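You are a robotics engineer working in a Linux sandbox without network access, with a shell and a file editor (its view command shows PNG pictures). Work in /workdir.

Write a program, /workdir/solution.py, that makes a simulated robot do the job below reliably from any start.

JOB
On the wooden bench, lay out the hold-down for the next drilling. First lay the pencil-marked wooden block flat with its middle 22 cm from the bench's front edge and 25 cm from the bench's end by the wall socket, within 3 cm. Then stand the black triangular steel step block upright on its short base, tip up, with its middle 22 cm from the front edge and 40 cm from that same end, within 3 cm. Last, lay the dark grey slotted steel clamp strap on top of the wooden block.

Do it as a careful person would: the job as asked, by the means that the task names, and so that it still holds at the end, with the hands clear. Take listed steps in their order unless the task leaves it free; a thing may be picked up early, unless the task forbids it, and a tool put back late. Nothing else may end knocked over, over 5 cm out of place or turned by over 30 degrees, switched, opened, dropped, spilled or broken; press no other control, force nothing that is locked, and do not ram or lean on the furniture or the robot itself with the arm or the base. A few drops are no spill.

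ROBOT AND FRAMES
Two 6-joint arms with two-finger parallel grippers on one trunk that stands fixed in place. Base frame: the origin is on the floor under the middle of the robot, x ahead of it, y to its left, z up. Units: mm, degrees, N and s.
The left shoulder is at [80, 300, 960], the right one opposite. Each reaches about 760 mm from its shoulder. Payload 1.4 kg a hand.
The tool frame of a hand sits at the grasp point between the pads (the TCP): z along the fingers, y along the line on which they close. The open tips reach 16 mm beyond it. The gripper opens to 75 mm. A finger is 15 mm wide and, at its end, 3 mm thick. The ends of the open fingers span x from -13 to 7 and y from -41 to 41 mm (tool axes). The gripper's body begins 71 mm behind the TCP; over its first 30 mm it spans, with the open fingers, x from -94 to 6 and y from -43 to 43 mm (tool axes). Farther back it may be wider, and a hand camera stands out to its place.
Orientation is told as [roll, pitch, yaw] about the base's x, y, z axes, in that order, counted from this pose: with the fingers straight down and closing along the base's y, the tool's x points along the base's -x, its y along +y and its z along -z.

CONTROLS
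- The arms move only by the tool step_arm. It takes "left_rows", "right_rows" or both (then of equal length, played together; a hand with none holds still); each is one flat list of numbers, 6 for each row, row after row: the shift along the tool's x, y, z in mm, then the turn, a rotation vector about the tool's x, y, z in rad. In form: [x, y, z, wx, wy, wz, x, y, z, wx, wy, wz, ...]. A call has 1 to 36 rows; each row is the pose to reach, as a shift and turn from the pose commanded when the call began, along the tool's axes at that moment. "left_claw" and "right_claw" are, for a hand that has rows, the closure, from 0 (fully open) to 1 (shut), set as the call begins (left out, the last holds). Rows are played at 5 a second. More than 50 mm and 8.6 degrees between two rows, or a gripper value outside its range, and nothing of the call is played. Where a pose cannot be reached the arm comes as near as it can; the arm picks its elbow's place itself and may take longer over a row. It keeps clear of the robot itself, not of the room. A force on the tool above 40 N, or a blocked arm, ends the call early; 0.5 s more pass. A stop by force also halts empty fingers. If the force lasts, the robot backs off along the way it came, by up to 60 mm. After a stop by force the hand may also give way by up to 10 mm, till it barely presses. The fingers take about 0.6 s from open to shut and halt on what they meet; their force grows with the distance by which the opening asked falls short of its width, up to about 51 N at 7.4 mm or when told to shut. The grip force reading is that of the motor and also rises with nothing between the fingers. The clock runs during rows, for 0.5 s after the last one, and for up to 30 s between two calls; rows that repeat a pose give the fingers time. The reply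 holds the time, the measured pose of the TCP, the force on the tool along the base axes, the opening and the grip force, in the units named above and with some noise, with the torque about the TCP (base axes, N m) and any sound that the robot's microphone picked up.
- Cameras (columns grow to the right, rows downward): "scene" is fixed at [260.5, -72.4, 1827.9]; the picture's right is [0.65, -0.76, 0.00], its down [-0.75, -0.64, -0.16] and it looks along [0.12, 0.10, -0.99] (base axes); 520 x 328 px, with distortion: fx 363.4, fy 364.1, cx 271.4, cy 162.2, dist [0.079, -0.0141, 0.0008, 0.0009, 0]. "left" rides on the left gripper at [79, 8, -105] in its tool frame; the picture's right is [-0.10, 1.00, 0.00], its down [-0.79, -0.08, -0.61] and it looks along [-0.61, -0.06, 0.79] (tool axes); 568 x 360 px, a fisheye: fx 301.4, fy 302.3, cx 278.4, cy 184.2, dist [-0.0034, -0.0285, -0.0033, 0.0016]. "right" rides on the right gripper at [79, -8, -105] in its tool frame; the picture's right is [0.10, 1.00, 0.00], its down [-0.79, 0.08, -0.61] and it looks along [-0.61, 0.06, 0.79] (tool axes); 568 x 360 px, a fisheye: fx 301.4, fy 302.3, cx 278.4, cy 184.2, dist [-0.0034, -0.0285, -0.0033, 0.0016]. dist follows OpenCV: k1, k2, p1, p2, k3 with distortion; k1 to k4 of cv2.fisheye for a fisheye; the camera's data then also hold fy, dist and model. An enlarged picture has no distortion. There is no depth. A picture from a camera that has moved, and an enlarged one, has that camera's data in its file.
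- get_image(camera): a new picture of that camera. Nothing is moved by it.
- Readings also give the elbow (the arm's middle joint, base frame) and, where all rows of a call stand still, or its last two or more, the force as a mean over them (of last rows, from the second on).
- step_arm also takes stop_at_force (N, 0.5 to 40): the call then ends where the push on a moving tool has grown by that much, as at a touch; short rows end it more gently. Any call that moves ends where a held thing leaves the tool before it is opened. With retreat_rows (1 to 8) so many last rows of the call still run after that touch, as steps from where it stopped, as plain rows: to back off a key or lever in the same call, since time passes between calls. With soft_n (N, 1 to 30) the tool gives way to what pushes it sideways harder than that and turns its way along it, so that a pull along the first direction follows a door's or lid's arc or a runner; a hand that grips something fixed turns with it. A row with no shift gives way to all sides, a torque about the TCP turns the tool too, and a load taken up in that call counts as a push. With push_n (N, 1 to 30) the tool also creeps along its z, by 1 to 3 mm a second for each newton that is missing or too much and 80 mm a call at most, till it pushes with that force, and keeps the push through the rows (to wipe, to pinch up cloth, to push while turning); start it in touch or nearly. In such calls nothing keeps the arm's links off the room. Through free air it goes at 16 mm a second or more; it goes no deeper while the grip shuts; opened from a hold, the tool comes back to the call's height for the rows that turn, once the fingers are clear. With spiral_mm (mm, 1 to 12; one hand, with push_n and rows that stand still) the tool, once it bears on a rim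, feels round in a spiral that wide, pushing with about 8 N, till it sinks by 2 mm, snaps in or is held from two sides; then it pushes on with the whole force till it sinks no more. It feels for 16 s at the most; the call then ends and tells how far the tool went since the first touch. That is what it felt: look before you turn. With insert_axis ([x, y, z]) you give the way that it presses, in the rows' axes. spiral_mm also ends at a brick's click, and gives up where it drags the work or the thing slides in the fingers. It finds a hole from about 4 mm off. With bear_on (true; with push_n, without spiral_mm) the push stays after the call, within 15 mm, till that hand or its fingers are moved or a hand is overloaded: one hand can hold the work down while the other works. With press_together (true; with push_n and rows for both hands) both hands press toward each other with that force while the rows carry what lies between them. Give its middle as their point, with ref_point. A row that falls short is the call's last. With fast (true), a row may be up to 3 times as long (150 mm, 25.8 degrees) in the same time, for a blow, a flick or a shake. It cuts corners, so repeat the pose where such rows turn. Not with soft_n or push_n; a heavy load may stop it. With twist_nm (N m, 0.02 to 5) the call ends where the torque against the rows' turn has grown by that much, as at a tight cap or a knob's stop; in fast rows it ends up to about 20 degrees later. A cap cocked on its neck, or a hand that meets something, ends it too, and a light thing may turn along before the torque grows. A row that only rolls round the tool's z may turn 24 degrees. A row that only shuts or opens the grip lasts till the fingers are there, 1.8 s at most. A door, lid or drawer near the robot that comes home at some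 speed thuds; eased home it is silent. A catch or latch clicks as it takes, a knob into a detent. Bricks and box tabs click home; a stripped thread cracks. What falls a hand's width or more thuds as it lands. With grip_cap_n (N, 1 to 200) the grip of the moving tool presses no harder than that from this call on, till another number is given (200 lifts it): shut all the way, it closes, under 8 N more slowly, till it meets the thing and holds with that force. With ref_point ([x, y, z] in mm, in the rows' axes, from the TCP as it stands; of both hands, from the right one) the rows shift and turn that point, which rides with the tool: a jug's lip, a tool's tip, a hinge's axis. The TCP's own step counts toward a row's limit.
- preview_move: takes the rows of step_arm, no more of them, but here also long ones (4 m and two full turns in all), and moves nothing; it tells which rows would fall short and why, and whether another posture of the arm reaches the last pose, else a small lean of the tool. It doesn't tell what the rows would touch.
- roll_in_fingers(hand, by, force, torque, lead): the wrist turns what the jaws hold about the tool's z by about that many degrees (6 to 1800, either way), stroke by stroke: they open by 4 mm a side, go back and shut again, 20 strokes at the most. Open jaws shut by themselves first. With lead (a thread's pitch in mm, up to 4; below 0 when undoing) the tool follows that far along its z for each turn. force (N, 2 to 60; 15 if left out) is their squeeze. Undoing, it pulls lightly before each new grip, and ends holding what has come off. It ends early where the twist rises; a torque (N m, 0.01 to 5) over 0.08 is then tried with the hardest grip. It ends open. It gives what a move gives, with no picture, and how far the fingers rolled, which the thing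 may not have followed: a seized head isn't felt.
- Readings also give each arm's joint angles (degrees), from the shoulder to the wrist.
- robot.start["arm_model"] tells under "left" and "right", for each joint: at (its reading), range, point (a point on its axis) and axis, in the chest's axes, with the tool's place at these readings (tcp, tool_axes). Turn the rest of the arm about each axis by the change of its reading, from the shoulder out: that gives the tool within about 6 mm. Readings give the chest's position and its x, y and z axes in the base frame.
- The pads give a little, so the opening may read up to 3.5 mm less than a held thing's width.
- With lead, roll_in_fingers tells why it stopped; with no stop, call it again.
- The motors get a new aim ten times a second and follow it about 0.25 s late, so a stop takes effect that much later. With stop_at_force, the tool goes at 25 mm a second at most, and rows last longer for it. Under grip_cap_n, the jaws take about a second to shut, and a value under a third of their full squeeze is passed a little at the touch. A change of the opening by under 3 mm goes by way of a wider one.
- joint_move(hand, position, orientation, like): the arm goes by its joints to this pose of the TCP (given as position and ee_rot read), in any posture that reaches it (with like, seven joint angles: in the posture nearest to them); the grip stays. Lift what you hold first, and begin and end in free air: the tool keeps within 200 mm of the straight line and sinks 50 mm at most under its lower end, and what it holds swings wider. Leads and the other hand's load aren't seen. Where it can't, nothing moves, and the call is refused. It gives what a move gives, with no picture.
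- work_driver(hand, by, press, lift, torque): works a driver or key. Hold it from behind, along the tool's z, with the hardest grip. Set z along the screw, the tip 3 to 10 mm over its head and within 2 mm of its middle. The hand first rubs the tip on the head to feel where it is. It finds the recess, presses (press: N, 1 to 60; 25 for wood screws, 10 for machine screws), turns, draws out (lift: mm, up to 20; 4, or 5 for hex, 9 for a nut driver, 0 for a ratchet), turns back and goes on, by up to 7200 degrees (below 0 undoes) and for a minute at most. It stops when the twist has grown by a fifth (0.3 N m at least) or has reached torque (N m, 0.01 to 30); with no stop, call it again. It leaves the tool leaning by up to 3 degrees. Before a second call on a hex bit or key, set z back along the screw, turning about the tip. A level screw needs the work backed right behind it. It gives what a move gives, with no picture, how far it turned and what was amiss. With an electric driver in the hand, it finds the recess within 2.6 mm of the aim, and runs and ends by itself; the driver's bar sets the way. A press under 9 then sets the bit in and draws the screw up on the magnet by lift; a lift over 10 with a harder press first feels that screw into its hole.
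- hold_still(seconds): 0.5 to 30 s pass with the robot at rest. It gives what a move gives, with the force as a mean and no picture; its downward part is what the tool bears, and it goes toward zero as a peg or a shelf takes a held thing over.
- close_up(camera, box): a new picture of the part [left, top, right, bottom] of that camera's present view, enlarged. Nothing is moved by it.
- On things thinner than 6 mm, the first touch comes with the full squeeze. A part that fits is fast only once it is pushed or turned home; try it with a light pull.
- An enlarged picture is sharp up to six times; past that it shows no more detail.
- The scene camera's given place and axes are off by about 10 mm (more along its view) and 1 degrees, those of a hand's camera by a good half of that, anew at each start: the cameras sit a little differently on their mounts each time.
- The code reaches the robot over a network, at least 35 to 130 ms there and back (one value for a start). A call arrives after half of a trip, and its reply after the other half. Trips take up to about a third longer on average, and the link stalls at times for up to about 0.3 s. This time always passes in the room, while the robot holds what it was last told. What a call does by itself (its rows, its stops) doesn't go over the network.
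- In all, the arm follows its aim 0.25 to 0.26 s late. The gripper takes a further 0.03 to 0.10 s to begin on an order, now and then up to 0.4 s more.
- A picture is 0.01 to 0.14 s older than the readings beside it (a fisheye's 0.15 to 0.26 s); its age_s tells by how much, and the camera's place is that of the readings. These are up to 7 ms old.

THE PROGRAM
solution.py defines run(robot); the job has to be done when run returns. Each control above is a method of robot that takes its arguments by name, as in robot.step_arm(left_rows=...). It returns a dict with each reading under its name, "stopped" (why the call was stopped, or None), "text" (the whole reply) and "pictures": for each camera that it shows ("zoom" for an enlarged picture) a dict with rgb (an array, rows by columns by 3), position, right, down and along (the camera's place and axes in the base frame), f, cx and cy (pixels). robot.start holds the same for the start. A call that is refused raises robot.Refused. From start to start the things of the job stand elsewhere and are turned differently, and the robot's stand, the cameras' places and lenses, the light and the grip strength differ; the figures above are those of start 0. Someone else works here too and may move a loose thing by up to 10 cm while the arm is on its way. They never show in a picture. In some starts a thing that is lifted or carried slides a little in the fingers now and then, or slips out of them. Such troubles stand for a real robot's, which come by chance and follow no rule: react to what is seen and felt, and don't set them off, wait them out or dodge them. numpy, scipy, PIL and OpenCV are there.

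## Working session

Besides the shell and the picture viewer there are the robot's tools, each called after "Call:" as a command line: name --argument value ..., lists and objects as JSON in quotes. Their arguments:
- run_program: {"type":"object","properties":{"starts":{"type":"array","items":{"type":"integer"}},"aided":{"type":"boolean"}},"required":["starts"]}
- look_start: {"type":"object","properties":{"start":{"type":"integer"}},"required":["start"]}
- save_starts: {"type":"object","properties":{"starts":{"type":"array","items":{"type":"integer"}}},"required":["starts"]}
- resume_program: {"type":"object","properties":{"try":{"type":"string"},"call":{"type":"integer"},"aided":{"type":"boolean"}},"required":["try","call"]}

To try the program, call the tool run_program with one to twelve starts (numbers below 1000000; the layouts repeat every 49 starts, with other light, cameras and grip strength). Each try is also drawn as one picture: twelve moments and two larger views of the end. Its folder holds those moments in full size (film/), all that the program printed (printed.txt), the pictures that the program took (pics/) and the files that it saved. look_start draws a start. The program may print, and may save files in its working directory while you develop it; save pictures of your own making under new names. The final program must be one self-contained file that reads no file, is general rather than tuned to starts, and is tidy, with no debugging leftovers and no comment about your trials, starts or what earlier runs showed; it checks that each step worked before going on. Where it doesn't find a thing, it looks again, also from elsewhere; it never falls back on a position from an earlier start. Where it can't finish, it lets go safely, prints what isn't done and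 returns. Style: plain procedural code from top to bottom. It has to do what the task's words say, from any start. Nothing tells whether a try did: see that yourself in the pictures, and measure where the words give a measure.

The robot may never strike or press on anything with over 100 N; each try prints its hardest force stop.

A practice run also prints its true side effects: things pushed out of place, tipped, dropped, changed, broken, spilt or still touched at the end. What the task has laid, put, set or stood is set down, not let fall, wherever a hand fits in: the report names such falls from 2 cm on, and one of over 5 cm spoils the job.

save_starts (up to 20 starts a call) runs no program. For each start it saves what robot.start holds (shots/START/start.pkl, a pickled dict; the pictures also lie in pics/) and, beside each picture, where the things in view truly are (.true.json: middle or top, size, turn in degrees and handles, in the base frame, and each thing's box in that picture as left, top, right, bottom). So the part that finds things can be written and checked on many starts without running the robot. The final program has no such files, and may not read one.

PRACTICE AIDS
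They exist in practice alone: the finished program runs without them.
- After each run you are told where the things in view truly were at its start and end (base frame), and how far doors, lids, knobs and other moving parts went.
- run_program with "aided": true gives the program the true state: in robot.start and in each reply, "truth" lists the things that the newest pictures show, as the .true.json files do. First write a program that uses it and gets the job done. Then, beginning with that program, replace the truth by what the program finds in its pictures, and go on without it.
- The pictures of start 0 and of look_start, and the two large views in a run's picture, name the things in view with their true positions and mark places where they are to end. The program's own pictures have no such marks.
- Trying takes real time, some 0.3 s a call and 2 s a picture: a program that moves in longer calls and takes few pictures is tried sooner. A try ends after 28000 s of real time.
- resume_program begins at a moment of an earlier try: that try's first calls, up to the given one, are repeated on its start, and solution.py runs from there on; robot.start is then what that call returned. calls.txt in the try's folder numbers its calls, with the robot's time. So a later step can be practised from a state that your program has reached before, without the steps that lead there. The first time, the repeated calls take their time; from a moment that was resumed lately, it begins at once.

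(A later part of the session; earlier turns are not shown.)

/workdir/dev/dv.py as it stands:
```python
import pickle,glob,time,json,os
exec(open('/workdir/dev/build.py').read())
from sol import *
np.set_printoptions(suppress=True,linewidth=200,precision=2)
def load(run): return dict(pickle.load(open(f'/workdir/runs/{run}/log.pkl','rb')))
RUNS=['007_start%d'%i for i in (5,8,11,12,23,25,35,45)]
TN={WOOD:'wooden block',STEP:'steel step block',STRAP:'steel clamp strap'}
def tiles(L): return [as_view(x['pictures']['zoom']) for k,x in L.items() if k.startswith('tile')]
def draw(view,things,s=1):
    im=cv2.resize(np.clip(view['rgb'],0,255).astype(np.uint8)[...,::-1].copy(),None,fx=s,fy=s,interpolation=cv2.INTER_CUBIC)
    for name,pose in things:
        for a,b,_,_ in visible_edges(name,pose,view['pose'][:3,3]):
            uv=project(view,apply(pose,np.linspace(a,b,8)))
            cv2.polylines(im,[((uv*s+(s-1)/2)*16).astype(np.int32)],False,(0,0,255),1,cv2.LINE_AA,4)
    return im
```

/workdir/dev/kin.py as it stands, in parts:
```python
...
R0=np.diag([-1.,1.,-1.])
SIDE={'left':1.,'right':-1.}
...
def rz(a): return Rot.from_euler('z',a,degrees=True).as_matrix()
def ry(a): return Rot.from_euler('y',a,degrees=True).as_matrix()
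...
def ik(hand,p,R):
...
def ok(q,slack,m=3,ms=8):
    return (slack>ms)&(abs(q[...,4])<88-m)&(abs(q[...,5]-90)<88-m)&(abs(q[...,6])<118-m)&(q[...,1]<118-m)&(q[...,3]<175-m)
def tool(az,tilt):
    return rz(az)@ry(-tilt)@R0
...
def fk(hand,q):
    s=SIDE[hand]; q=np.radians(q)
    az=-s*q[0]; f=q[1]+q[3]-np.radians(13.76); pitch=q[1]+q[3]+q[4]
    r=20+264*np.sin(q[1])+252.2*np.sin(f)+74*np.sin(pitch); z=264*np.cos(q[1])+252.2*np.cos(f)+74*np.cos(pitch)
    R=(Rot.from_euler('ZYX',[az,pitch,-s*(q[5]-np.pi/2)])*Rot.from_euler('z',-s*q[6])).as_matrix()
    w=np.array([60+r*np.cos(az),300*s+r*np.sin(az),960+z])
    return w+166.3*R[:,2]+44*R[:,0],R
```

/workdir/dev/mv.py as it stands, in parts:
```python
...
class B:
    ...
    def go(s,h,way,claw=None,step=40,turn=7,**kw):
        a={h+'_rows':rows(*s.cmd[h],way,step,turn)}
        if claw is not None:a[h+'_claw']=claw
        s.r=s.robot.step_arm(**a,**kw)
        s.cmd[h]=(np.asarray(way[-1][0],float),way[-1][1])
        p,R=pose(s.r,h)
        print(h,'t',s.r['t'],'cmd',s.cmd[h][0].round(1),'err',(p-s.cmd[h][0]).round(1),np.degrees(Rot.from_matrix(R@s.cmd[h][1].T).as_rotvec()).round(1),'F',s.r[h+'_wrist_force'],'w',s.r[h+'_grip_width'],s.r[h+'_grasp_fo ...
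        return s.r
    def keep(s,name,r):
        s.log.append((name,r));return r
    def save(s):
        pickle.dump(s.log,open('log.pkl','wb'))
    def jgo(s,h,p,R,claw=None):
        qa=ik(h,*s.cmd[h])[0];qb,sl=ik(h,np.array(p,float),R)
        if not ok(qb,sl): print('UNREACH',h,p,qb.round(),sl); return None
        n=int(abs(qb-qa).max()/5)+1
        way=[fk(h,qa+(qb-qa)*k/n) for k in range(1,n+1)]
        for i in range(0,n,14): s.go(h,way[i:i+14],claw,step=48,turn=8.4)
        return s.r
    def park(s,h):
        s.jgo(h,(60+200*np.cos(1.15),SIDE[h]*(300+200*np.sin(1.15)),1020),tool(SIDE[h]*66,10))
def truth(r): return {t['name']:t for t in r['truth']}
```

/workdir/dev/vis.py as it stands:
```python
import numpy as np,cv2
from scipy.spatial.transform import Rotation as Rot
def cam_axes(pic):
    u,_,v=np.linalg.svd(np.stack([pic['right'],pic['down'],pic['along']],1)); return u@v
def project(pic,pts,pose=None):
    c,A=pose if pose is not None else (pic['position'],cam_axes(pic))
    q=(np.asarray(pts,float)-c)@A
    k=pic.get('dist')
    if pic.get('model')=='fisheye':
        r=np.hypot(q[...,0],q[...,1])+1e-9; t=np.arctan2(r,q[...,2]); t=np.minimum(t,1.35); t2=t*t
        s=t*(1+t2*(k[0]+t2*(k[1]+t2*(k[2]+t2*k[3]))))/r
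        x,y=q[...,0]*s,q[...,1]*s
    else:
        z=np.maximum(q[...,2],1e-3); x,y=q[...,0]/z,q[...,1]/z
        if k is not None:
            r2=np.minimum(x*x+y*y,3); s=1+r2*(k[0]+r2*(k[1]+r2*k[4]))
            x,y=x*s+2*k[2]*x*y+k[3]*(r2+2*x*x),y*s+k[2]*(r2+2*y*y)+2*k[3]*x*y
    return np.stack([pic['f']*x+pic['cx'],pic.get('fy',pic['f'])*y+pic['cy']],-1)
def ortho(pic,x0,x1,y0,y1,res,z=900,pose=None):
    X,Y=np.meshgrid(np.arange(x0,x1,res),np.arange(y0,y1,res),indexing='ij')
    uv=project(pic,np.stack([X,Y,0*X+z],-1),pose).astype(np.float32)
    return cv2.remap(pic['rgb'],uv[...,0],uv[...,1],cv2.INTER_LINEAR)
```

```bash
cd /workdir/dev; cat kin.py mv.py reg2.py; cat ../solution.py
```

```text
import numpy as np
from scipy.spatial.transform import Rotation as Rot
R0=np.diag([-1.,1.,-1.])
SIDE={'left':1.,'right':-1.}
def rot_from_rpy(rpy): return Rot.from_euler('xyz',rpy,degrees=True).as_matrix()@R0
def rpy_from_rot(R): return Rot.from_matrix(R@R0).as_euler('xyz',degrees=True)
def rz(a): return Rot.from_euler('z',a,degrees=True).as_matrix()
def ry(a): return Rot.from_euler('y',a,degrees=True).as_matrix()
def rx(a): return Rot.from_euler('x',a,degrees=True).as_matrix()
def ik(hand,p,R):
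    p=np.asarray(p,float); s=SIDE[hand]
    x,y,z=R[...,0],R[...,1],R[...,2]
    w=p-166.3*z-44*x-np.array([60,300*s,960])
    az=np.arctan2(w[...,1],w[...,0])
    e=np.stack([np.cos(az),np.sin(az),0*az],-1); n=np.stack([-np.sin(az),np.cos(az),0*az],-1)
    zr=(z*e).sum(-1); zn=(z*n).sum(-1)
    q6=np.arcsin(np.clip(zn,-1,1))
    pitch=np.arctan2(zr,z[...,2])%(2*np.pi)
    a=np.hypot(w[...,0],w[...,1])-20-74*np.sin(pitch); b=w[...,2]-74*np.cos(pitch)
    d=np.hypot(a,b); L1,L2=264.,252.2
    bend=np.arccos(np.clip((d*d-L1*L1-L2*L2)/(2*L1*L2),-1,1))
    q2=np.arctan2(a,b)-np.arctan2(L2*np.sin(bend),L1+L2*np.cos(bend))
    q4=bend+np.radians(13.76)
    q5=pitch-q2-q4
    x0=np.cos(pitch)[...,None]*e-np.sin(pitch)[...,None]*np.array([0,0,1.])
    y0=np.cross(z,x0)
    q7=np.arctan2((x*y0).sum(-1),(x*x0).sum(-1))
    q=np.degrees(np.stack([-s*az,q2,0*az,q4,q5,np.pi/2+s*q6,-s*q7],-1))
    return q,L1+L2-d
def ok(q,slack,m=3,ms=8):
    return (slack>ms)&(abs(q[...,4])<88-m)&(abs(q[...,5]-90)<88-m)&(abs(q[...,6])<118-m)&(q[...,1]<118-m)&(q[...,3]<175-m)
def tool(az,tilt):
    return rz(az)@ry(-tilt)@R0
if __name__=='__main__':
    print(ik('left',[305.9,300.3,887],rot_from_rpy([.3,0,-.3])))
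    print(ik('right',[303.3,-301.9,884.2],rot_from_rpy([-.2,.5,0])))
    for z in (912,940):
      for tilt in (-60,-50,-45,-40,-30,-15,0,15,30,35,40,45,50,55,60):
        best=[]
        for az in range(-180,180,5):
            r=np.arange(250,800,2.)
            p=np.stack([60+r,300+0*r,z+0*r],-1)
            q,s=ik('left',p,np.broadcast_to(tool(az,tilt),(len(r),3,3)))
            g=ok(q,s)
            if g.any(): best.append((r[g].max(),az))
        print(z,tilt,max(best))
def fk(hand,q):
    s=SIDE[hand]; q=np.radians(q)
    az=-s*q[0]; f=q[1]+q[3]-np.radians(13.76); pitch=q[1]+q[3]+q[4]
    r=20+264*np.sin(q[1])+252.2*np.sin(f)+74*np.sin(pitch); z=264*np.cos(q[1])+252.2*np.cos(f)+74*np.cos(pitch)
    R=(Rot.from_euler('ZYX',[az,pitch,-s*(q[5]-np.pi/2)])*Rot.from_euler('z',-s*q[6])).as_matrix()
    w=np.array([60+r*np.cos(az),300*s+r*np.sin(az),960+z])
    return w+166.3*R[:,2]+44*R[:,0],R
import numpy as np,pickle
from kin import *
def pose(r,h): return np.array(r[h+'_position'],float),rot_from_rpy(r[h+'_ee_rot'])
def rows(p0,R0_,way,step=40,turn=7):
    out=[];pa,Ra=p0,R0_
    for p,R in way:
        p=np.asarray(p,float)
        rv=Rot.from_matrix(Ra.T@R).as_rotvec()
        n=int(max(1,np.ceil(np.linalg.norm(p-pa)/step),np.ceil(np.degrees(np.linalg.norm(rv))/turn)))
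        for k in range(1,n+1):
            pk=pa+(p-pa)*k/n;Rk=Ra@Rot.from_rotvec(rv*k/n).as_matrix()
            out+=list(R0_.T@(pk-p0))+list(Rot.from_matrix(R0_.T@Rk).as_rotvec())
        pa,Ra=p,R
    return [float(v) for v in out]
class B:
    def __init__(s,robot):
        s.robot=robot;s.r=robot.start;s.cmd={h:pose(s.r,h) for h in SIDE};s.log=[]
    def go(s,h,way,claw=None,step=40,turn=7,**kw):
        a={h+'_rows':rows(*s.cmd[h],way,step,turn)}
        if claw is not None:a[h+'_claw']=claw
        s.r=s.robot.step_arm(**a,**kw)
        s.cmd[h]=(np.asarray(way[-1][0],float),way[-1][1])
        p,R=pose(s.r,h)
        print(h,'t',s.r['t'],'cmd',s.cmd[h][0].round(1),'err',(p-s.cmd[h][0]).round(1),np.degrees(Rot.from_matrix(R@s.cmd[h][1].T).as_rotvec()).round(1),'F',s.r[h+'_wrist_force'],'w',s.r[h+'_grip_width'],s.r[h+'_grasp_force'],s.r['stopped'],list(s.r.get('pictures',{})))
        return s.r
    def keep(s,name,r):
        s.log.append((name,r));return r
    def save(s):
        pickle.dump(s.log,open('log.pkl','wb'))
    def jgo(s,h,p,R,claw=None):
        qa=ik(h,*s.cmd[h])[0];qb,sl=ik(h,np.array(p,float),R)
        if not ok(qb,sl): print('UNREACH',h,p,qb.round(),sl); return None
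        n=int(abs(qb-qa).max()/5)+1
        way=[fk(h,qa+(qb-qa)*k/n) for k in range(1,n+1)]
        for i in range(0,n,14): s.go(h,way[i:i+14],claw,step=48,turn=8.4)
        return s.r
    def park(s,h):
        s.jgo(h,(60+200*np.cos(1.15),SIDE[h]*(300+200*np.sin(1.15)),1020),tool(SIDE[h]*66,10))
def truth(r): return {t['name']:t for t in r['truth']}
from reg import *
def blur(a,s): return cv2.GaussianBlur(a,(0,0),s)
def grain(rgb,mask):
    g=np.log(rgb[...,2]*.7+rgb[...,1]*.3+8).astype(np.float32); m=mask.astype(np.float32)
    d=(blur(g*m,1.0)/(blur(m,1.0)+1e-3)-blur(g*m,4)/(blur(m,4)+1e-3))*m
    sd=np.sqrt(blur(d*d,6)/(blur(m,6)+1e-3))
    return d/(sd+.5*np.median(sd[mask]))
def woodmask(rgb,valid):
    s=blur(rgb.astype(np.float32),1.5)+4
    warm=np.log(s[...,0]/s[...,2]); lum=s.mean(-1)
    return valid&(warm>0.08)&(lum>.3*np.percentile(lum[valid],80))
def rays(pic,uv):
    uv=np.asarray(uv,float); x=(uv[...,0]-pic['cx'])/pic['f']; y=(uv[...,1]-pic['cy'])/pic.get('fy',pic['f'])
    if pic.get('model')=='fisheye':
        k=pic['dist'];d=np.hypot(x,y)+1e-9;t=d.copy()
        for _ in range(8): t=d/(1+t**2*(k[0]+t**2*(k[1]+t**2*(k[2]+t**2*k[3]))))
        return np.stack([x/d*np.sin(t),y/d*np.sin(t),np.cos(t)],-1)
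    return np.stack([x,y,np.ones_like(x)],-1)
def warp(pic,pose):
    c,A=pose;i0=int(np.clip(c[0]-X0-400,0,NX));j0=int(np.clip(c[1]-Y0-400,0,NY))
    uv=project(pic,GRID,pose).astype(np.float32)
    h,w=pic['rgb'].shape[:2]
    d=np.linalg.norm(GRID-c,axis=-1); res=d*d/(c[2]-900)/pic['f']
    ok=(uv[...,0]>2)&(uv[...,0]<w-3)&(uv[...,1]>2)&(uv[...,1]<h-3)&(res<3.0)&((GRID-c)@A[:,2]>.45*d)
    im=cv2.remap(blur(pic['rgb'].astype(np.float32),.7),uv[...,0],uv[...,1],cv2.INTER_LINEAR)
    m=cv2.erode(woodmask(im,ok).astype(np.uint8),np.ones((5,5),np.uint8))>0
    return grain(im,m),m,im
def match(G,g,m,half,search,stride):
    cov=cv2.blur(m.astype(np.float32),(2*half+1,)*2);out=[]
    Gp=cv2.copyMakeBorder(G,search,search,search,search,cv2.BORDER_CONSTANT)
    for i in range(half,NX-half-1,stride):
        for j in range(half,NY-half-1,stride):
            if cov[i,j]<.8: continue
            s=cv2.matchTemplate(Gp[i-half:i+half+1+2*search,j-half:j+half+1+2*search],g[i-half:i+half+1,j-half:j+half+1],cv2.TM_CCORR_NORMED)
            a,b=np.unravel_index(s.argmax(),s.shape)
            if not(0<a<2*search and 0<b<2*search):continue
            da=.5*(s[a-1,b]-s[a+1,b])/(s[a-1,b]+s[a+1,b]-2*s[a,b]-1e-9);db=.5*(s[a,b-1]-s[a,b+1])/(s[a,b-1]+s[a,b+1]-2*s[a,b]-1e-9)
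            out.append([i+X0,j+Y0,i+X0+a+da-search,j+Y0+b+db-search,s[a,b]])
    return np.array(out).reshape(-1,5)
def moved(pose,x): return pose[0]+x[:3],Rot.from_rotvec(np.radians(x[3:])).as_matrix()@pose[1]
def hit(pose,r):
    d=r@pose[1].T; return pose[0][:2]+d[:,:2]*((900-pose[0][2])/np.minimum(d[:,2:],-1e-3))
def register(G,pic,prior,guess=None,verbose=False):
    pose=guess or prior;info=[]
    for half,search,stride,tol in((20,55,12,3),(16,12,10,2),(14,4,10,1.5)):
        g,m,im=warp(pic,pose)
        M=match(G,g,m,half,search,stride)
        if len(M)<8: return None,info
        H,inl=cv2.findHomography(M[:,:2],M[:,2:4],cv2.RANSAC,tol,maxIters=20000,confidence=.999)
        inl=inl.ravel()>0
        r=(np.c_[M[:,:2],np.full(len(M),900)]-pose[0])@pose[1]
        x0=np.r_[pose[0]-prior[0],np.degrees(Rot.from_matrix(pose[1]@prior[1].T).as_rotvec())]
        f=lambda x:np.r_[(hit(moved(prior,x),r[inl])-M[inl,2:4]).ravel(),x/[20,20,10,4,4,4]]
        x=least_squares(f,x0,loss='soft_l1').x
        pose=moved(prior,x);e=np.linalg.norm(hit(pose,r)-M[:,2:4],axis=1)
        info.append((len(M),int((e<tol).sum()),round(float(np.median(M[:,4])),2)))
    return pose,info
if __name__=='__main__':
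    np.set_printoptions(suppress=True,linewidth=200)
    res={}
    for run in RUNS:
        L=load(run)
        mp,v=build_map([x['pictures']['zoom'] for k,x in L.items() if k.startswith('tile')])
        G=grain(mp,woodmask(mp,v))
        for k in [k for k in L if k[0]=='h']:
            (h,pic),=L[k]['pictures'].items();t=time.time()
            prior=(pic['position'],cam_axes(pic))
            pose,info=register(G,pic,prior)
            if pose is None: print(run[4:],k,'fail');continue
            dR=pose[1]@prior[1].T;S=L['start'];Rs=rot_from_rpy(S[h+'_ee_rot']);Rt=prior[1]@cam_axes(S['pictures'][h]).T@Rs;tcp=prior[0]-Rt@Rs.T@(S['pictures'][h]['position']-S[h+'_position'])
            print(run[9:],k,h[0],info[0][:2],info[2],'dtcp',(pose[0]+dR@(tcp-prior[0])-tcp).round(1),'rot tool',np.degrees(Rt.T@Rot.from_matrix(dR).as_rotvec()).round(1))
            res[run,k]=(pose,info)
    pickle.dump(res,open('reg.pkl','wb'))
import sys,os
sys.path.insert(0,'/workdir/dev')
from mv import *
from vis import *
def run(robot):
    sys.stdout=open('out.txt','w',buffering=1)
    b=B(robot)
    b.keep('start',robot.start)
    T=truth(robot.start)
    for h,s in SIDE.items():
        p=b.cmd[h][0]
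        b.go(h,[(p+[-25,0,0],R0),((p[0]-40,p[1],1010),R0)])
        b.park(h)
    sc=b.keep('scene',robot.get_image(camera='scene'))['pictures']['scene']
    X,Y=np.meshgrid(np.arange(300,820,20),np.arange(-440,400,20))
    uv=project(sc,np.stack([X,Y,0*X+900],-1)).reshape(-1,2)
    for i in range(3):
        for j in range(3):
            box=[i*168,j*106,i*168+184,j*106+116]
            if ((uv>box[:2])&(uv<box[2:])).all(1).sum()>15:
                b.keep('tile%d%d'%(i,j),robot.close_up(camera='scene',box=box))
    top=T['side bench top'];yaw=top['yaw']+90
    corner=np.array(top['top'])+rz(yaw)@[-323,750,0]
    def at(d,e): return corner+rz(yaw)@[d,-e,0]
    W,S,C=[np.array(T[k]['centre']) for k in('wooden block','steel step block','steel clamp strap')]
    def rad(h,p): return np.degrees(np.arctan2(p[1]-300*SIDE[h],p[0]-60))
    n=0
    def shot(h,p,z,az,tilt):
        nonlocal n
        p=np.array([p[0],p[1],z],float)
        for k in range(12):
            if ok(*ik(h,p,tool(az,tilt))): break
            p[:2]+=8*(np.array([60,300*SIDE[h]])-p[:2])/500;tilt+=1
        if b.jgo(h,p,tool(az,tilt)) is None: return
        robot.hold_still(seconds=.5)
        b.keep('h%d'%n,robot.get_image(camera=h)); n+=1
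    h='left'
    shot(h,at(60,120),1060,rad(h,at(60,120)),25)
    shot(h,W,1000,yaw,35)
    shot(h,at(200,240),1000,rad(h,at(220,250)),45)
    shot(h,S,1030,yaw,30)
    shot(h,S,990,yaw,45)
    b.jgo(h,(350,250,1060),tool(0,30));b.park(h)
    h='right'
    b.jgo(h,(350,-250,1060),tool(0,30))
    shot(h,at(60,480),1060,rad(h,at(60,480)),30)
    ca=(T['steel clamp strap']['yaw']+90-rad(h,C)+90)%180-90+rad(h,C)
    shot(h,C,1000,ca,40)
    shot(h,at(200,410),1020,rad(h,at(220,400)),50)
    shot(h,S,990,yaw,45)
    b.save()
```

```bash
cd /workdir/dev; python t_v.py | tr '|' '\n' | head -0; cat ../shots/0/pics/000_scene.true.json | head -c 2500; ls ../runs ../start0/pics
```

```text
{"time_s": 0.0, "things": [{"name": "wooden block", "centre": [464.0, 173.0, 909.0], "size": [150.0, 50.0, 18.0], "yaw": 0.0, "tilt": 0, "foot_top_z": [900.0, 918.0], "box": [227, 62, 280, 119]}, {"name": "side bench top", "top": [693.0, -450.0, 900.0], "size": [1488.0, 638.0], "yaw": -90.0}, {"name": "steel step block", "centre": [428.0, -37.0, 913.0], "size": [25.0, 56.0, 84.0], "yaw": -176.0, "tilt": 90, "foot_top_z": [900.0, 925.0], "box": [287, 134, 326, 164]}, {"name": "steel clamp strap", "centre": [415.0, -151.0, 910.0], "size": [27.0, 144.0, 20.0], "yaw": -118.0, "tilt": 0, "foot_top_z": [900.0, 920.0], "box": [308, 176, 365, 204]}, {"name": "left side bench drawer", "centre": [566.0, -121.0, 778.0], "handles": [[384.0, -121.0, 798.0]], "moves": "slides", "axis": [-1.0, 0.0, 0.0], "now": 0.0, "shut_open": [0.0, 415.0]}, {"name": "microfibre cloth", "centre": [570.0, -508.0, 903.0], "corners": [[684.0, -383.0, 903.0], [440.0, -395.0, 904.0], [451.0, -642.0, 903.0], [694.0, -629.0, 904.0]], "top_z": 905.0, "own_corners": [[451.0, -642.0, 903.0], [694.0, -629.0, 904.0], [684.0, -383.0, 903.0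], [440.0, -395.0, 904.0]], "lies_open": 1.0, "box": [421, 171, 548, 323]}, {"name": "spare cap screw", "centre": [468.0, -690.0, 916.0], "size": [19.0, 18.0, 33.0], "yaw": 0.0, "tilt": 180, "foot_top_z": [900.0, 933.0], "box": [530, 327, 547, 337]}]}../runs:
002_start1
005_start0
006_start11
006_start12
006_start2
006_start23
006_start25
006_start27
006_start29
006_start35
006_start37
006_start45
006_start5
006_start8
007_start11
007_start12
007_start23
007_start25
007_start35
007_start45
007_start5
007_start8

../start0/pics:
000_left.json
000_left.png
000_right.json
000_right.png
000_scene.json
000_scene.png
```

View /tmp/a.png

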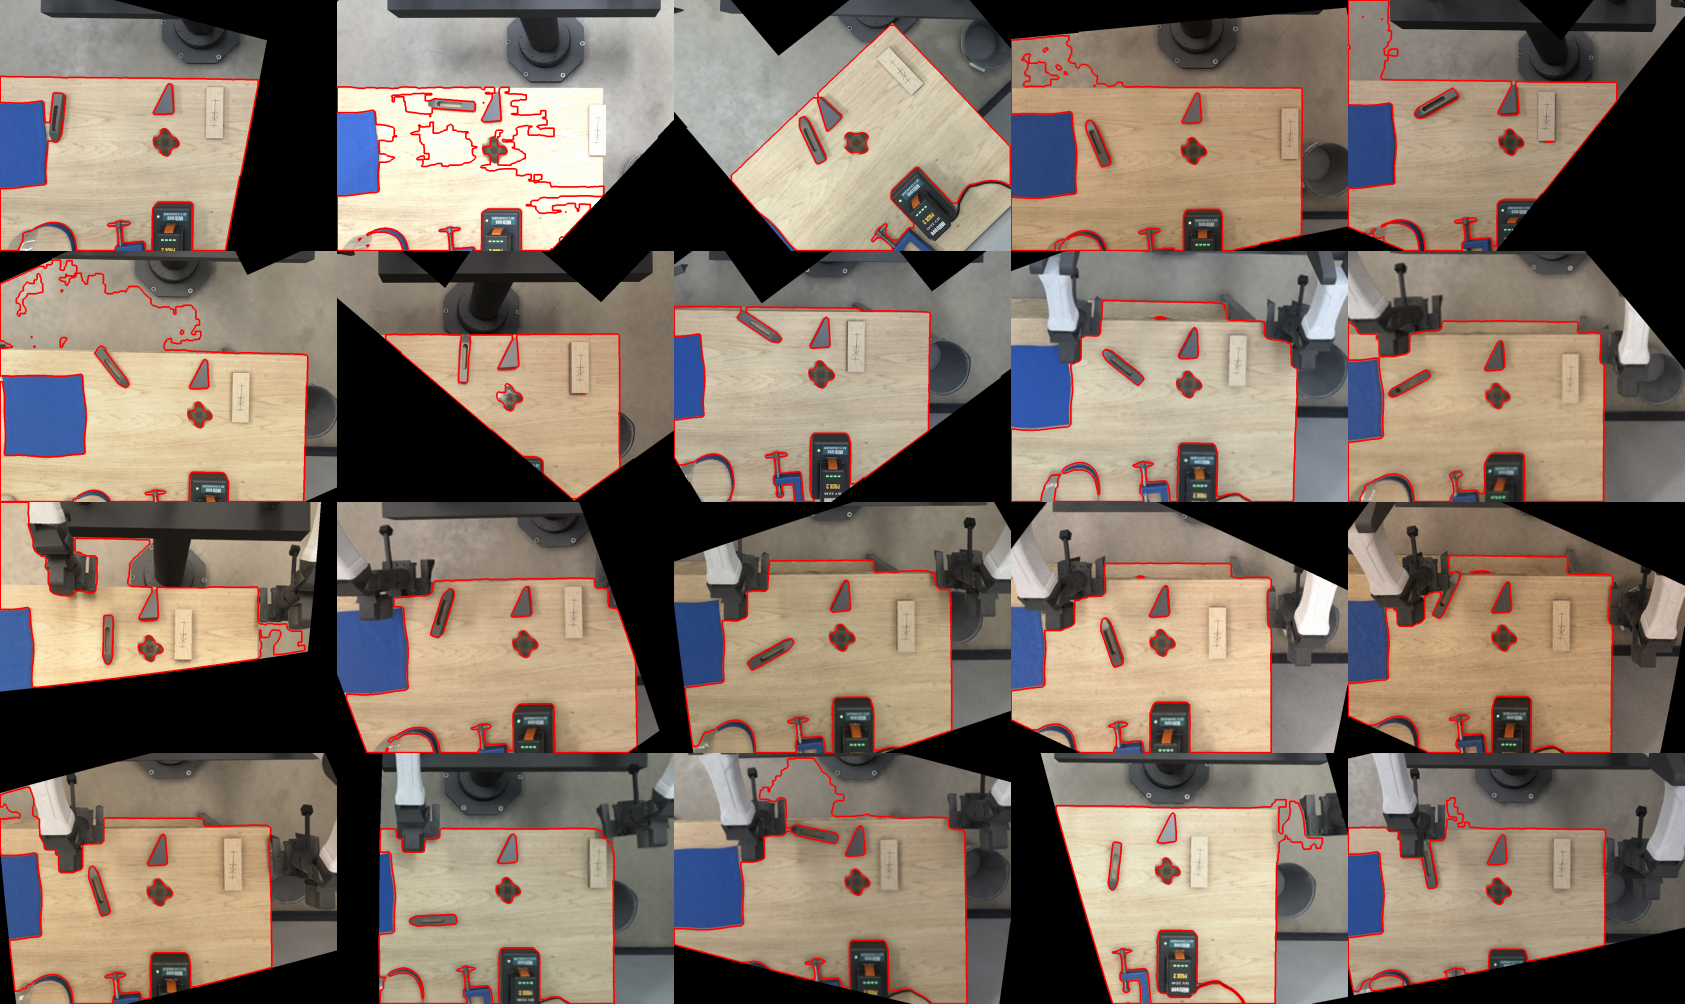

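View /workdir/start0/pics/000_scene.png

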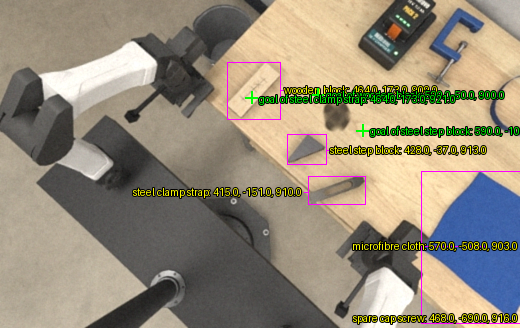

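```bash
cd /workdir/dev; cat mock0.py; cat > ../solution.py <<'EOF'
import sys,os
sys.path.insert(0,'/workdir/dev')
from mv import *
def run(robot):
    sys.stdout=open('out.txt','w',buffering=1)
    np.set_printoptions(suppress=True,linewidth=200)
    b=B(robot)
    b.keep('start',robot.start)
    T=truth(robot.start)
    for h,s in SIDE.items():
        p=b.cmd[h][0]
        b.go(h,[(p+[-25,0,0],R0),((p[0]-40,p[1],1010),R0)])
        b.park(h)
    def see(tag,h,name):
        r=b.keep(tag,robot.get_image(camera=h))
        t=truth(r).get(name)
        print(tag,t and {k:t[k] for k in t if k not in('name','box','size')})
    h='left'
    S=np.array(T['steel step block']['centre']);yaw=T['steel step block']['yaw']
    com=S+rz(yaw)@[-10,-8.5,0]
    az=yaw+180-15
    R=tool(az,42);w=rz(az)[:,0]
    P=com-w*26;P[2]=918
    b.jgo(h,(330,200,1040),tool(-10,30))
    b.jgo(h,P+[0,0,70],R)
    see('hover',h,'steel step block')
    b.go(h,[(P+[0,0,20],R)])
    for z in (10,5,0,-3,-6,-9,-12,-15):
        b.go(h,[(P+[0,0,z],R)]*3)
    see('down',h,'steel step block')
    b.go(h,[(P+[0,0,25],R)])
    r=b.go(h,[(P+[0,0,-15],R)],stop_at_force=5)
    print(r['text'])
    b.save()
EOF
python mock0.py | tail -3
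```

```text
import pickle,json,sys,runpy,os
from kin import *
class M:
    def __init__(s,i):
        s.start=pickle.load(open(f'/workdir/shots/{i}/start.pkl','rb'));s.start['truth']=json.load(open(f'/workdir/shots/{i}/pics/000_scene.true.json'))['things']
    def step_arm(s,**k):
        for h in SIDE:
            if h+'_rows' in k: assert len(k[h+'_rows'])<=216
        return s.start
    def __getattr__(s,n): return lambda **k:s.start
os.chdir('/tmp');o=sys.stdout
for i in map(int,sys.argv[1:]):
    runpy.run_path('/workdir/solution.py')['run'](M(i));sys.stdout=o
    print(i,[l for l in open('out.txt') if 'UNR' in l])
```

```bash
cd /workdir/dev; python mock0.py 0
```

```text
0 []
```

Call:
run_program --starts '[0]' --aided true

```text
start 0: the program ran to its end; ended at 29 s after 20 calls; force stops 0; side effects: none; picture: runs/008_start0/film.png
truly, at the start (base frame, mm): wooden block middle [464.0, 173.0, 909.0], turned 0.0 degrees; side bench top top [693.0, -450.0, 900.0], turned -90.0 degrees; steel step block middle [428.0, -37.0, 913.0], turned -176.0 degrees; steel clamp strap middle [415.0, -151.0, 910.0], turned -118.0 degrees; left side bench drawer middle [566.0, -121.0, 778.0], slid to 0.0 (shut 0.0, open 415.0); microfibre cloth middle [570.0, -508.0, 903.0], its own corners [[451.0, -642.0, 903.0], [694.0, -629.0, 904.0], [684.0, -383.0, 903.0], [440.0, -395.0, 904.0]], 100% lying open; spare cap screw middle [468.0, -690.0, 916.0], turned 0.0 degrees
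truly, at the end (base frame, mm): wooden block middle [464.0, 173.0, 909.0], turned 0.0 degrees; side bench top top [693.0, -450.0, 900.0], turned -90.0 degrees; steel step block middle [428.0, -37.0, 913.0], turned -176.0 degrees; steel clamp strap middle [415.0, -151.0, 910.0], turned -118.0 degrees; left side bench drawer middle [566.0, -121.0, 778.0], slid to 0.0 (shut 0.0, open 415.0); pack two catch middle [782.0, 0.0, 973.0], turned to -0.0 degrees (shut 0.0, open 9.0); spare cap screw middle [468.0, -690.0, 916.0], turned 0.0 degrees; battery charger middle [818.0, 0.0, 929.0], turned -90.0 degrees; drill battery middle [838.0, 0.0, 975.0], turned -90.0 degrees; g clamp screw middle [836.0, -157.0, 912.0], turned to -0.0 degrees (shut 5000.0, open 0.0)
truly, parts that move: left side bench drawer slides from 0 (shut) to 415 (open) mm: 0 at the start, 0 to 0 on the way, 0 at the end; pack two catch turns from 0 (shut) to 9 (open) degrees: -0 at the start, -0 to -0 on the way, -0 at the end; g clamp screw turns from 5000 (shut) to 0 (open) degrees: -0 at the start, -0 to -0 on the way, -0 at the end
```

```bash
cd /workdir/runs/008_start0; tail -n +8 out.txt; python -c "
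import pickle,cv2,numpy as np
L=dict(pickle.load(open('log.pkl','rb')))
cv2.imwrite('/tmp/a.png',np.hstack([L[k]['pictures']['left']['rgb'][...,::-1] for k in ('hover','down')]))"
```

```text
hover {'centre': [428.0, -37.0, 913.0], 'yaw': -176.0, 'tilt': 90, 'foot_top_z': [900.0, 925.0]}
left t 17.8 cmd [411.9 -22.9 938. ] err [0.3 0.4 4.5] [-0.5 -0.4 -0.1] F [1.7, -2.6, 2.3] w 75.1 0.0 None []
left t 19.0 cmd [411.9 -22.9 928. ] err [-0.7  0.7  4.1] [-0.4 -0.3 -0.2] F [-0.3, -0.6, 2.2] w 75.1 0.0 None []
left t 20.2 cmd [411.9 -22.9 923. ] err [-0.2  0.1  5.5] [-0.5 -0.4 -0.2] F [0.6, -0.4, 1.9] w 75.1 0.1 None []
left t 21.3 cmd [411.9 -22.9 918. ] err [ 0.3 -0.8  5.8] [-0.5 -0.4 -0.2] F [0.0, 0.3, 2.1] w 75.1 0.1 None []
left t 22.5 cmd [411.9 -22.9 915. ] err [ 0.3 -0.7  6. ] [-0.5 -0.4 -0.2] F [0.1, -0.3, 2.2] w 75.1 0.0 None []
left t 23.7 cmd [411.9 -22.9 912. ] err [ 0.3 -0.5  6.1] [-0.5 -0.4 -0.1] F [0.5, -0.3, 2.2] w 75.1 0.0 None []
left t 24.9 cmd [411.9 -22.9 909. ] err [ 0.3 -0.6  6.8] [-0.4 -0.3 -0.2] F [-0.1, -0.7, 2.5] w 75.1 0.0 None []
left t 26.0 cmd [411.9 -22.9 906. ] err [ 0.5 -0.8  7.4] [-0.5 -0.5 -0.2] F [0.3, -1.1, 3.9] w 75.1 0.1 None []
left t 27.2 cmd [411.9 -22.9 903. ] err [ 0.7 -0.7 10.1] [-0.5 -0.6 -0.1] F [0.8, -1.3, 3.8] w 75.1 0.1 None []
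down {'centre': [428.0, -37.0, 913.0], 'yaw': -176.0, 'tilt': 90, 'foot_top_z': [900.0, 925.0]}
left t 28.0 cmd [411.9 -22.9 943. ] err [ -3.3   1.5 -11.3] [ 1.1  0.9 -0.2] F [-1.1, 1.1, -2.5] w 75.1 0.0 None []
left t 29.3 cmd [411.9 -22.9 903. ] err [-2.  -0.1 27.7] [ 0.5  0.4 -0.2] F [3.0, -3.6, 0.3] w 75.1 0.1 stopped in row 1 (left hand): the force on the tool changed by as much as was asked; the commanded pose now lies on the row's line, as far along as the tool got []
t: 29.3
left_position: [409.9, -23.0, 930.7]
left_ee_rot: [0.6, -41.5, -11.6]
left_wrist_force: [3.0, -3.6, 0.3]
left_wrist_torque: [0.03, 0.05, -0.06]
left_grip_width: 75.1
left_grasp_force: 0.1
left_joint angles: [48.5, 23.4, 0.0, 93.4, 28.2, 114.0, 29.5]
left_elbow: [143.0, 205.9, 1202.2]
right_position: [142.1, -482.5, 1020.7]
right_ee_rot: [-0.4, -9.6, -65.8]
right_wrist_force: [0.1, 0.4, 0.1]
right_wrist_torque: [0.01, -0.01, 0.0]
right_grip_width: 75.1
right_grasp_force: 0.0
right_joint angles: [-65.5, -14.1, 0.0, 106.6, 77.8, 90.5, 0.3]
right_elbow: [42.1, -259.9, 1216.1]
left joints allow a turn about the tool's z of: [150.0, -90.0]
chest position: [-0.1, 0.1, 959.8]
chest axes: [[1.0, 0.0, 0.0], [0.0, 1.0, 0.0], [0.0, 0.0, 1.0]]
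stopped in row 1 (left hand): the force on the tool changed by as much as was asked; the commanded pose now lies on the row's line, as far along as the tool got
```

View /tmp/a.png

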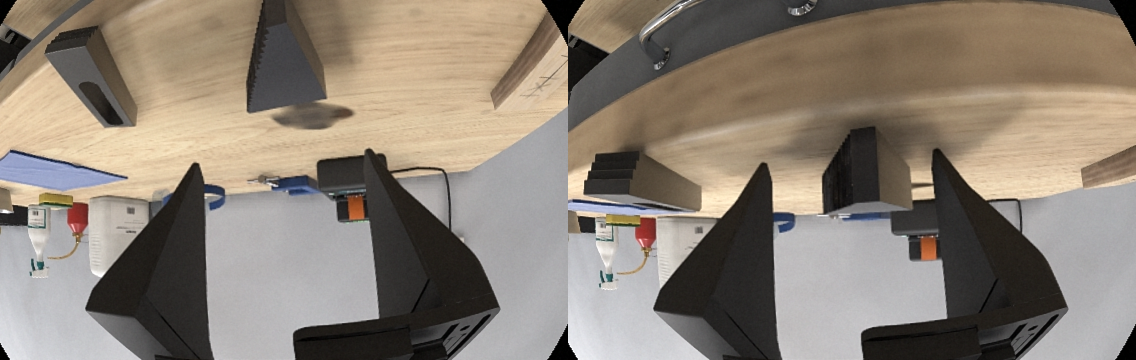

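```bash
cd /workdir/dev; python - <<'EOF'
import re
s=open('../solution.py').read()
i=s.index("    see('hover'")
s=s[:i]+'''    N='steel step block'
    b.go(h,[(P+[0,0,20],R),(P+[0,0,-14],R)],step=10)
    b.go(h,[(P+[0,0,-10],R)]*5,claw=1)
    see('shut',h,N)
    b.go(h,[(P+[0,0,60],R)],step=10)
    see('lift',h,N)
    b.go(h,[(P+[0,0,60],R)]*10)
    see('wait',h,N)
    C=P+w*20+[0,0,75]
    from scipy.spatial.transform import Rotation as Rot
    Rb=rz(yaw+180)
    def about(a,sw=0):
        D=rz(sw)@Rb@ry(a)@Rb.T
        return C+D@(-w*20),D@R
    for a in (30,60,90):
        q,sl=ik(h,*about(a,a/3));print(q.round(),sl)
        b.go(h,[about(a,a/3)])
        see('rot%d'%a,h,N)
    p,R=about(90,30)
    for dz in (-20,-30,-40,-50,-60):
        b.go(h,[(p+[0,0,dz],R)],step=10);see('dn%d'%dz,'scene',N)
    b.go(h,[(p+[0,0,-60],R)]*5,claw=0)
    see('open',h,N)
    b.go(h,[(p+[0,0,40],R)])
    see('end','scene',N)
    b.save()
'''
open('../solution.py','w').write(s)
EOF
python mock0.py 0; grep '^\[' /tmp/out.txt
```

```text
0 []
[40. 57. -0. 14. 95. 93. 42.] -1.0982827891830311
[ 32.  62.  -0.  14. 107.  69.  45.] -47.98134484786317
[ 24.  70.  -0.  14. 117.  44.  43.] -56.5569005207218
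```

```bash
cd /workdir/dev; python - <<'EOF'
from kin import *
np.set_printoptions(suppress=True,linewidth=200,precision=0)
for tilt in (-48,-40):
  for r in (350,400,450,500,550):
    for az in (60,75,90,100,110,120):
        q,s=ik('left',np.array([60+r,300,960.]),tool(az,tilt))
        print(tilt,r,az,q[[1,3,4,5,6]],int(s),'ok' if ok(q,s) else '',end=' | ' if az!=120 else '\n') if az>=90 else 0
EOF
```

```text
-48 350 90 [35. 85. 84. 47. 57.] 97 ok | -48 350 100 [27. 97. 72. 44. 68.] 128 ok | -48 350 110 [ 19. 107.  60.  42.  81.] 162 ok | -48 350 120 [ 11. 118.  47.  42.  96.] 199 ok
-48 400 90 [45. 68. 89. 46. 60.] 56  | -48 400 100 [36. 82. 75. 43. 72.] 89 ok | -48 400 110 [27. 95. 60. 42. 86.] 125 ok | -48 400 120 [ 19. 108.  45.  43. 101.] 163 ok
-48 450 90 [ 60.  40. 100.  45.  63.] 13  | -48 450 100 [47. 64. 80. 43. 76.] 48 ok | -48 450 110 [37. 81. 63. 42. 90.] 85 ok | -48 450 120 [ 28.  95.  46.  43. 105.] 124 ok
-48 500 90 [ 74.  14. 110.  45.  65.] -30  | -48 500 100 [65. 30. 93. 43. 79.] 5  | -48 500 110 [48. 61. 68. 42. 93.] 43 ok | -48 500 120 [ 38.  80.  49.  44. 109.] 82 ok
-48 550 90 [ 75.  14. 107.  44.  67.] -75  | -48 550 100 [74. 14. 99. 42. 81.] -38  | -48 550 110 [70. 20. 86. 42. 96.] 0  | -48 550 120 [ 50.  59.  56.  44. 111.] 39 ok
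-40 350 90 [30. 87. 80. 53. 62.] 100 ok | -40 350 100 [24. 96. 71. 51. 73.] 128 ok | -40 350 110 [ 16. 106.  61.  50.  85.] 158 ok | -40 350 120 [  9. 115.  50.  50.  98.] 188 ok
-40 400 90 [41. 69. 85. 53. 65.] 59  | -40 400 100 [33. 82. 74. 51. 77.] 88 ok | -40 400 110 [25. 93. 62. 50. 89.] 119 ok | -40 400 120 [ 18. 104.  50.  51. 103.] 151 ok
-40 450 90 [56. 43. 95. 52. 68.] 16  | -40 450 100 [44. 63. 79. 50. 80.] 47 ok | -40 450 110 [35. 78. 65. 50. 92.] 79 ok | -40 450 120 [ 27.  91.  52.  51. 106.] 111 ok
-40 500 90 [ 72.  14. 107.  52.  70.] -27  | -40 500 100 [63. 28. 94. 50. 82.] 4  | -40 500 110 [48. 57. 72. 50. 95.] 37 ok | -40 500 120 [ 38.  74.  56.  51. 108.] 70 ok
-40 550 90 [ 73.  14. 105.  51.  72.] -72  | -40 550 100 [72. 14. 98. 50. 84.] -40  | -40 550 110 [71. 14. 91. 50. 97.] -6  | -40 550 120 [ 51.  51.  65.  52. 110.] 26 ok
```

```bash
cd /workdir/dev; sed -i 's#about(a,a/3)#about(a,85*(a/90)**.8)#g; s#about(90,30)#about(90,85)#; s#for a in (30,60,90)#for a in (15,30,45,60,75,90)#' ../solution.py; python mock0.py 0; grep '^\[' /tmp/out.txt
```

```text
0 []
[ 46.  39.  -0.  49.  73. 110.  53.] 24.81514772026776
[42. 57. -0. 14. 98. 99. 68.] -2.914981239800227
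[37. 57. -0. 14. 99. 86. 79.] -2.001091063502372
[32. 40. -0. 49. 78. 73. 90.] 23.980436451636308
[ 28.  28.  -0.  75.  55.  61. 103.] 72.4985589056775
[ 26.  18.  -0. 100.  25.  53. 121.] 140.4201610383451
```

```bash
cd /workdir/dev; sed -i 's#85\*(a/90)\*\*.8#45+33*(a/90)#g; s#about(90,85)#about(90,78)#; s#for a in (15,30,45,60,75,90)#for a in (0,15,30,45,60,75,90)#' ../solution.py; python mock0.py 0; grep '^\[' /tmp/out.txt
```

```text
0 []
[ 53.  60.  -0.  14. 103. 132.  86.] -8.33472851708268
[ 48.  58.  -0.  14. 103. 117.  88.] -14.56767101339824
[ 43.  57.  -0.  14. 102. 103.  90.] -9.923157942025796
[37. 48. -0. 31. 90. 88. 92.] 5.79307840737124
[32. 37. -0. 55. 74. 74. 96.] 32.52795855629961
[ 28.  29.  -0.  74.  56.  61. 102.] 70.17288575188815
[ 25.  23.  -0.  93.  34.  49. 112.] 118.92513432588186
```

```bash
cd /workdir/dev; python - <<'EOF'
s=open('../solution.py').read()
i=s.index("    for a in (0,15");j=s.index("    p,R=about(90,78)")
s=s[:i]+'''    qa=ik(h,*b.cmd[h])[0];qb=ik(h,*about(90,78))[0]
    for k in range(1,5):
        Rk=fk(h,qa+(qb-qa)*k/4)[1];pk=C+Rk@R.T@(-w*20)
        q,sl=ik(h,pk,Rk);print(q.round(),sl)
        b.go(h,[(pk,Rk)])
        see('rot%d'%k,h,N)
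'''+s[j:]
open('../solution.py','w').write(s)
EOF
python mock0.py 0; grep '^\[' /tmp/out.txt
```

```text
0 []
[41. 21. -0. 81. 43. 97. 49.] 87.07604648049357
[35. 21. -0. 83. 43. 80. 69.] 91.63890089418271
[29. 22. -0. 87. 40. 64. 90.] 102.43432514259842
[ 25.  23.  -0.  93.  34.  49. 112.] 118.92513432588186
```

Call:
run_program --starts '[0]' --aided true

```text
start 0: the program ran to its end; ended at 41 s after 36 calls; force stops 0; side effects: none; picture: runs/009_start0/film.png
truly, at the start (base frame, mm): wooden block middle [464.0, 173.0, 909.0], turned 0.0 degrees; side bench top top [693.0, -450.0, 900.0], turned -90.0 degrees; steel step block middle [428.0, -37.0, 913.0], turned -176.0 degrees; steel clamp strap middle [415.0, -151.0, 910.0], turned -118.0 degrees; left side bench drawer middle [566.0, -121.0, 778.0], slid to 0.0 (shut 0.0, open 415.0); microfibre cloth middle [570.0, -508.0, 903.0], its own corners [[451.0, -642.0, 903.0], [694.0, -629.0, 904.0], [684.0, -383.0, 903.0], [440.0, -395.0, 904.0]], 100% lying open; spare cap screw middle [468.0, -690.0, 916.0], turned 0.0 degrees
truly, at the end (base frame, mm): wooden block middle [464.0, 173.0, 909.0], turned 0.0 degrees; side bench top top [693.0, -450.0, 900.0], turned -90.0 degrees; steel step block middle [460.0, -31.0, 913.0], turned -89.0 degrees; steel clamp strap middle [415.0, -151.0, 910.0], turned -118.0 degrees; left side bench drawer middle [566.0, -121.0, 778.0], slid to 0.0 (shut 0.0, open 415.0); pack two catch middle [782.0, 0.0, 973.0], turned to -0.0 degrees (shut 0.0, open 9.0); spare cap screw middle [468.0, -690.0, 916.0], turned 0.0 degrees; battery charger middle [818.0, 0.0, 929.0], turned -90.0 degrees; drill battery middle [838.0, 0.0,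 975.0], turned -90.0 degrees
truly, parts that move: left side bench drawer slides from 0 (shut) to 415 (open) mm: 0 at the start, 0 to 0 on the way, 0 at the end; pack two catch turns from 0 (shut) to 9 (open) degrees: -0 at the start, -0 to -0 on the way, -0 at the end; g clamp screw turns from 5000 (shut) to 0 (open) degrees: -0 at the start, -0 to -0 on the way, -0 at the end
```

```bash
cd /workdir/runs/009_start0; tail -n +8 out.txt | cut -c1-170; python -c "
import pickle,cv2,numpy as np
L=dict(pickle.load(open('log.pkl','rb')))
f=lambda ks:np.hstack([L[k]['pictures']['left']['rgb'][...,::-1] for k in ks])
cv2.imwrite('/tmp/a.png',np.vstack([f(['shut','lift','rot2']),f(['rot3','rot4','open'])]))"
```

```text
left t 19.1 cmd [411.9 -22.9 904. ] err [ 0.9 -0.7  9.3] [-0.4 -0.3 -0.2] F [2.5, -4.2, 4.2] w 75.1 0.0 None []
left t 20.6 cmd [411.9 -22.9 908. ] err [1.7 4.4 4.5] [ 0.9 -0.7  0.3] F [-1.3, 1.2, 0.1] w 30.2 50.4 None []
shut {'centre': [428.0, -37.0, 913.0], 'yaw': -127.0, 'tilt': 90, 'foot_top_z': [900.0, 925.0]}
left t 22.7 cmd [411.9 -22.9 978. ] err [-10.9  10.5 -30.8] [ 4.2  4.5 -0.5] F [1.9, -1.0, -7.0] w 30.1 49.8 None []
lift {'centre': [415.0, -32.0, 939.0], 'yaw': 165.0, 'tilt': 55, 'foot_top_z': [900.0, 977.0]}
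left t 25.3 cmd [411.9 -22.9 978. ] err [-10.8  10.4 -30.7] [ 4.2  4.5 -0.5] F [0.2, 1.0, -6.5] w 30.1 49.2 None []
wait {'centre': [415.0, -32.0, 939.0], 'yaw': 165.0, 'tilt': 55, 'foot_top_z': [900.0, 978.0]}
[41. 21. -0. 81. 43. 97. 49.] 87.07604648049357
left t 27.5 cmd [412.  -26.5 997.3] err [-14.6  12.7 -35.5] [ 5.5  5.3 -0.4] F [0.2, -1.4, -5.0] w 27.2 50.5 None []
rot1 {'centre': [412.0, -35.0, 951.0], 'yaw': -169.0, 'tilt': 28, 'foot_top_z': [902.0, 1001.0]}
[35. 21. -0. 83. 43. 80. 69.] 91.63890089418271
left t 29.1 cmd [ 414.4  -28.7 1003.2] err [-11.   13.  -35.1] [5.8 4.7 0.1] F [5.1, -4.7, -3.4] w 27.2 50.2 None []
rot2 {'centre': [420.0, -34.0, 957.0], 'yaw': -150.0, 'tilt': 28, 'foot_top_z': [907.0, 1008.0]}
[29. 22. -0. 87. 40. 64. 90.] 102.43432514259842
left t 30.7 cmd [ 419.4  -28.6 1008.8] err [ -7.9  12.9 -35.9] [6.3 4.2 0.9] F [5.5, -3.0, -2.9] w 27.2 50.5 None []
rot3 {'centre': [427.0, -30.0, 960.0], 'yaw': -132.0, 'tilt': 35, 'foot_top_z': [908.0, 1011.0]}
[ 25.  23.  -0.  93.  34.  49. 112.] 118.92513432588186
left t 32.4 cmd [ 426.4  -26.  1012.3] err [ -5.1  10.  -31.9] [6.5 3.3 1.4] F [3.2, -0.9, -3.7] w 27.2 49.9 None []
rot4 {'centre': [433.0, -28.0, 965.0], 'yaw': -111.0, 'tilt': 46, 'foot_top_z': [921.0, 1009.0]}
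left t 33.4 cmd [426.4 -26.  992.3] err [ -5.  10. -30.] [6.3 3.4 1.6] F [0.0, 0.1, -1.7] w 27.2 50.7 None []
dn-20 {'centre': [434.0, -28.0, 947.0], 'yaw': -111.0, 'tilt': 47, 'foot_top_z': [903.0, 991.0]}
left t 34.2 cmd [426.4 -26.  982.3] err [ -4.3   8.8 -23.9] [5.5 2.6 1.6] F [0.6, -0.5, -1.7] w 27.2 50.5 None []
dn-30 {'centre': [435.0, -29.0, 944.0], 'yaw': -112.0, 'tilt': 47, 'foot_top_z': [900.0, 988.0]}
left t 35.1 cmd [426.4 -26.  972.3] err [ -4.2   6.6 -15.1] [4.1 1.9 1.2] F [0.3, 1.8, 1.8] w 27.2 49.6 None []
dn-40 {'centre': [435.0, -31.0, 944.0], 'yaw': -114.0, 'tilt': 49, 'foot_top_z': [900.0, 988.0]}
left t 35.9 cmd [426.4 -26.  962.3] err [-2.8  4.4 -6.4] [2.7 1.2 0.9] F [-0.3, 1.2, 1.3] w 27.2 50.4 None []
dn-50 {'centre': [437.0, -34.0, 944.0], 'yaw': -115.0, 'tilt': 50, 'foot_top_z': [900.0, 987.0]}
left t 36.8 cmd [426.4 -26.  952.3] err [-2.2  2.8  2.4] [1.  0.7 0.3] F [3.5, 0.0, 1.0] w 27.2 49.9 None []
dn-60 {'centre': [437.0, -36.0, 943.0], 'yaw': -117.0, 'tilt': 52, 'foot_top_z': [900.0, 986.0]}
left t 39.6 cmd [426.4 -26.  952.3] err [-1.9  3.5  2.3] [1.  0.7 0.4] F [0.5, -0.5, -0.4] w 74.9 0.0 None []
open {'centre': [460.0, -31.0, 913.0], 'yaw': -89.0, 'tilt': 90, 'foot_top_z': [900.0, 925.0]}
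left t 40.9 cmd [ 426.4  -26.  1052.3] err [ 1.8  1.7 -7.9] [0.6 0.4 0.3] F [4.0, -1.3, 0.0] w 74.9 0.0 None []
end {'centre': [460.0, -31.0, 913.0], 'yaw': -89.0, 'tilt': 90, 'foot_top_z': [900.0, 925.0]}
```

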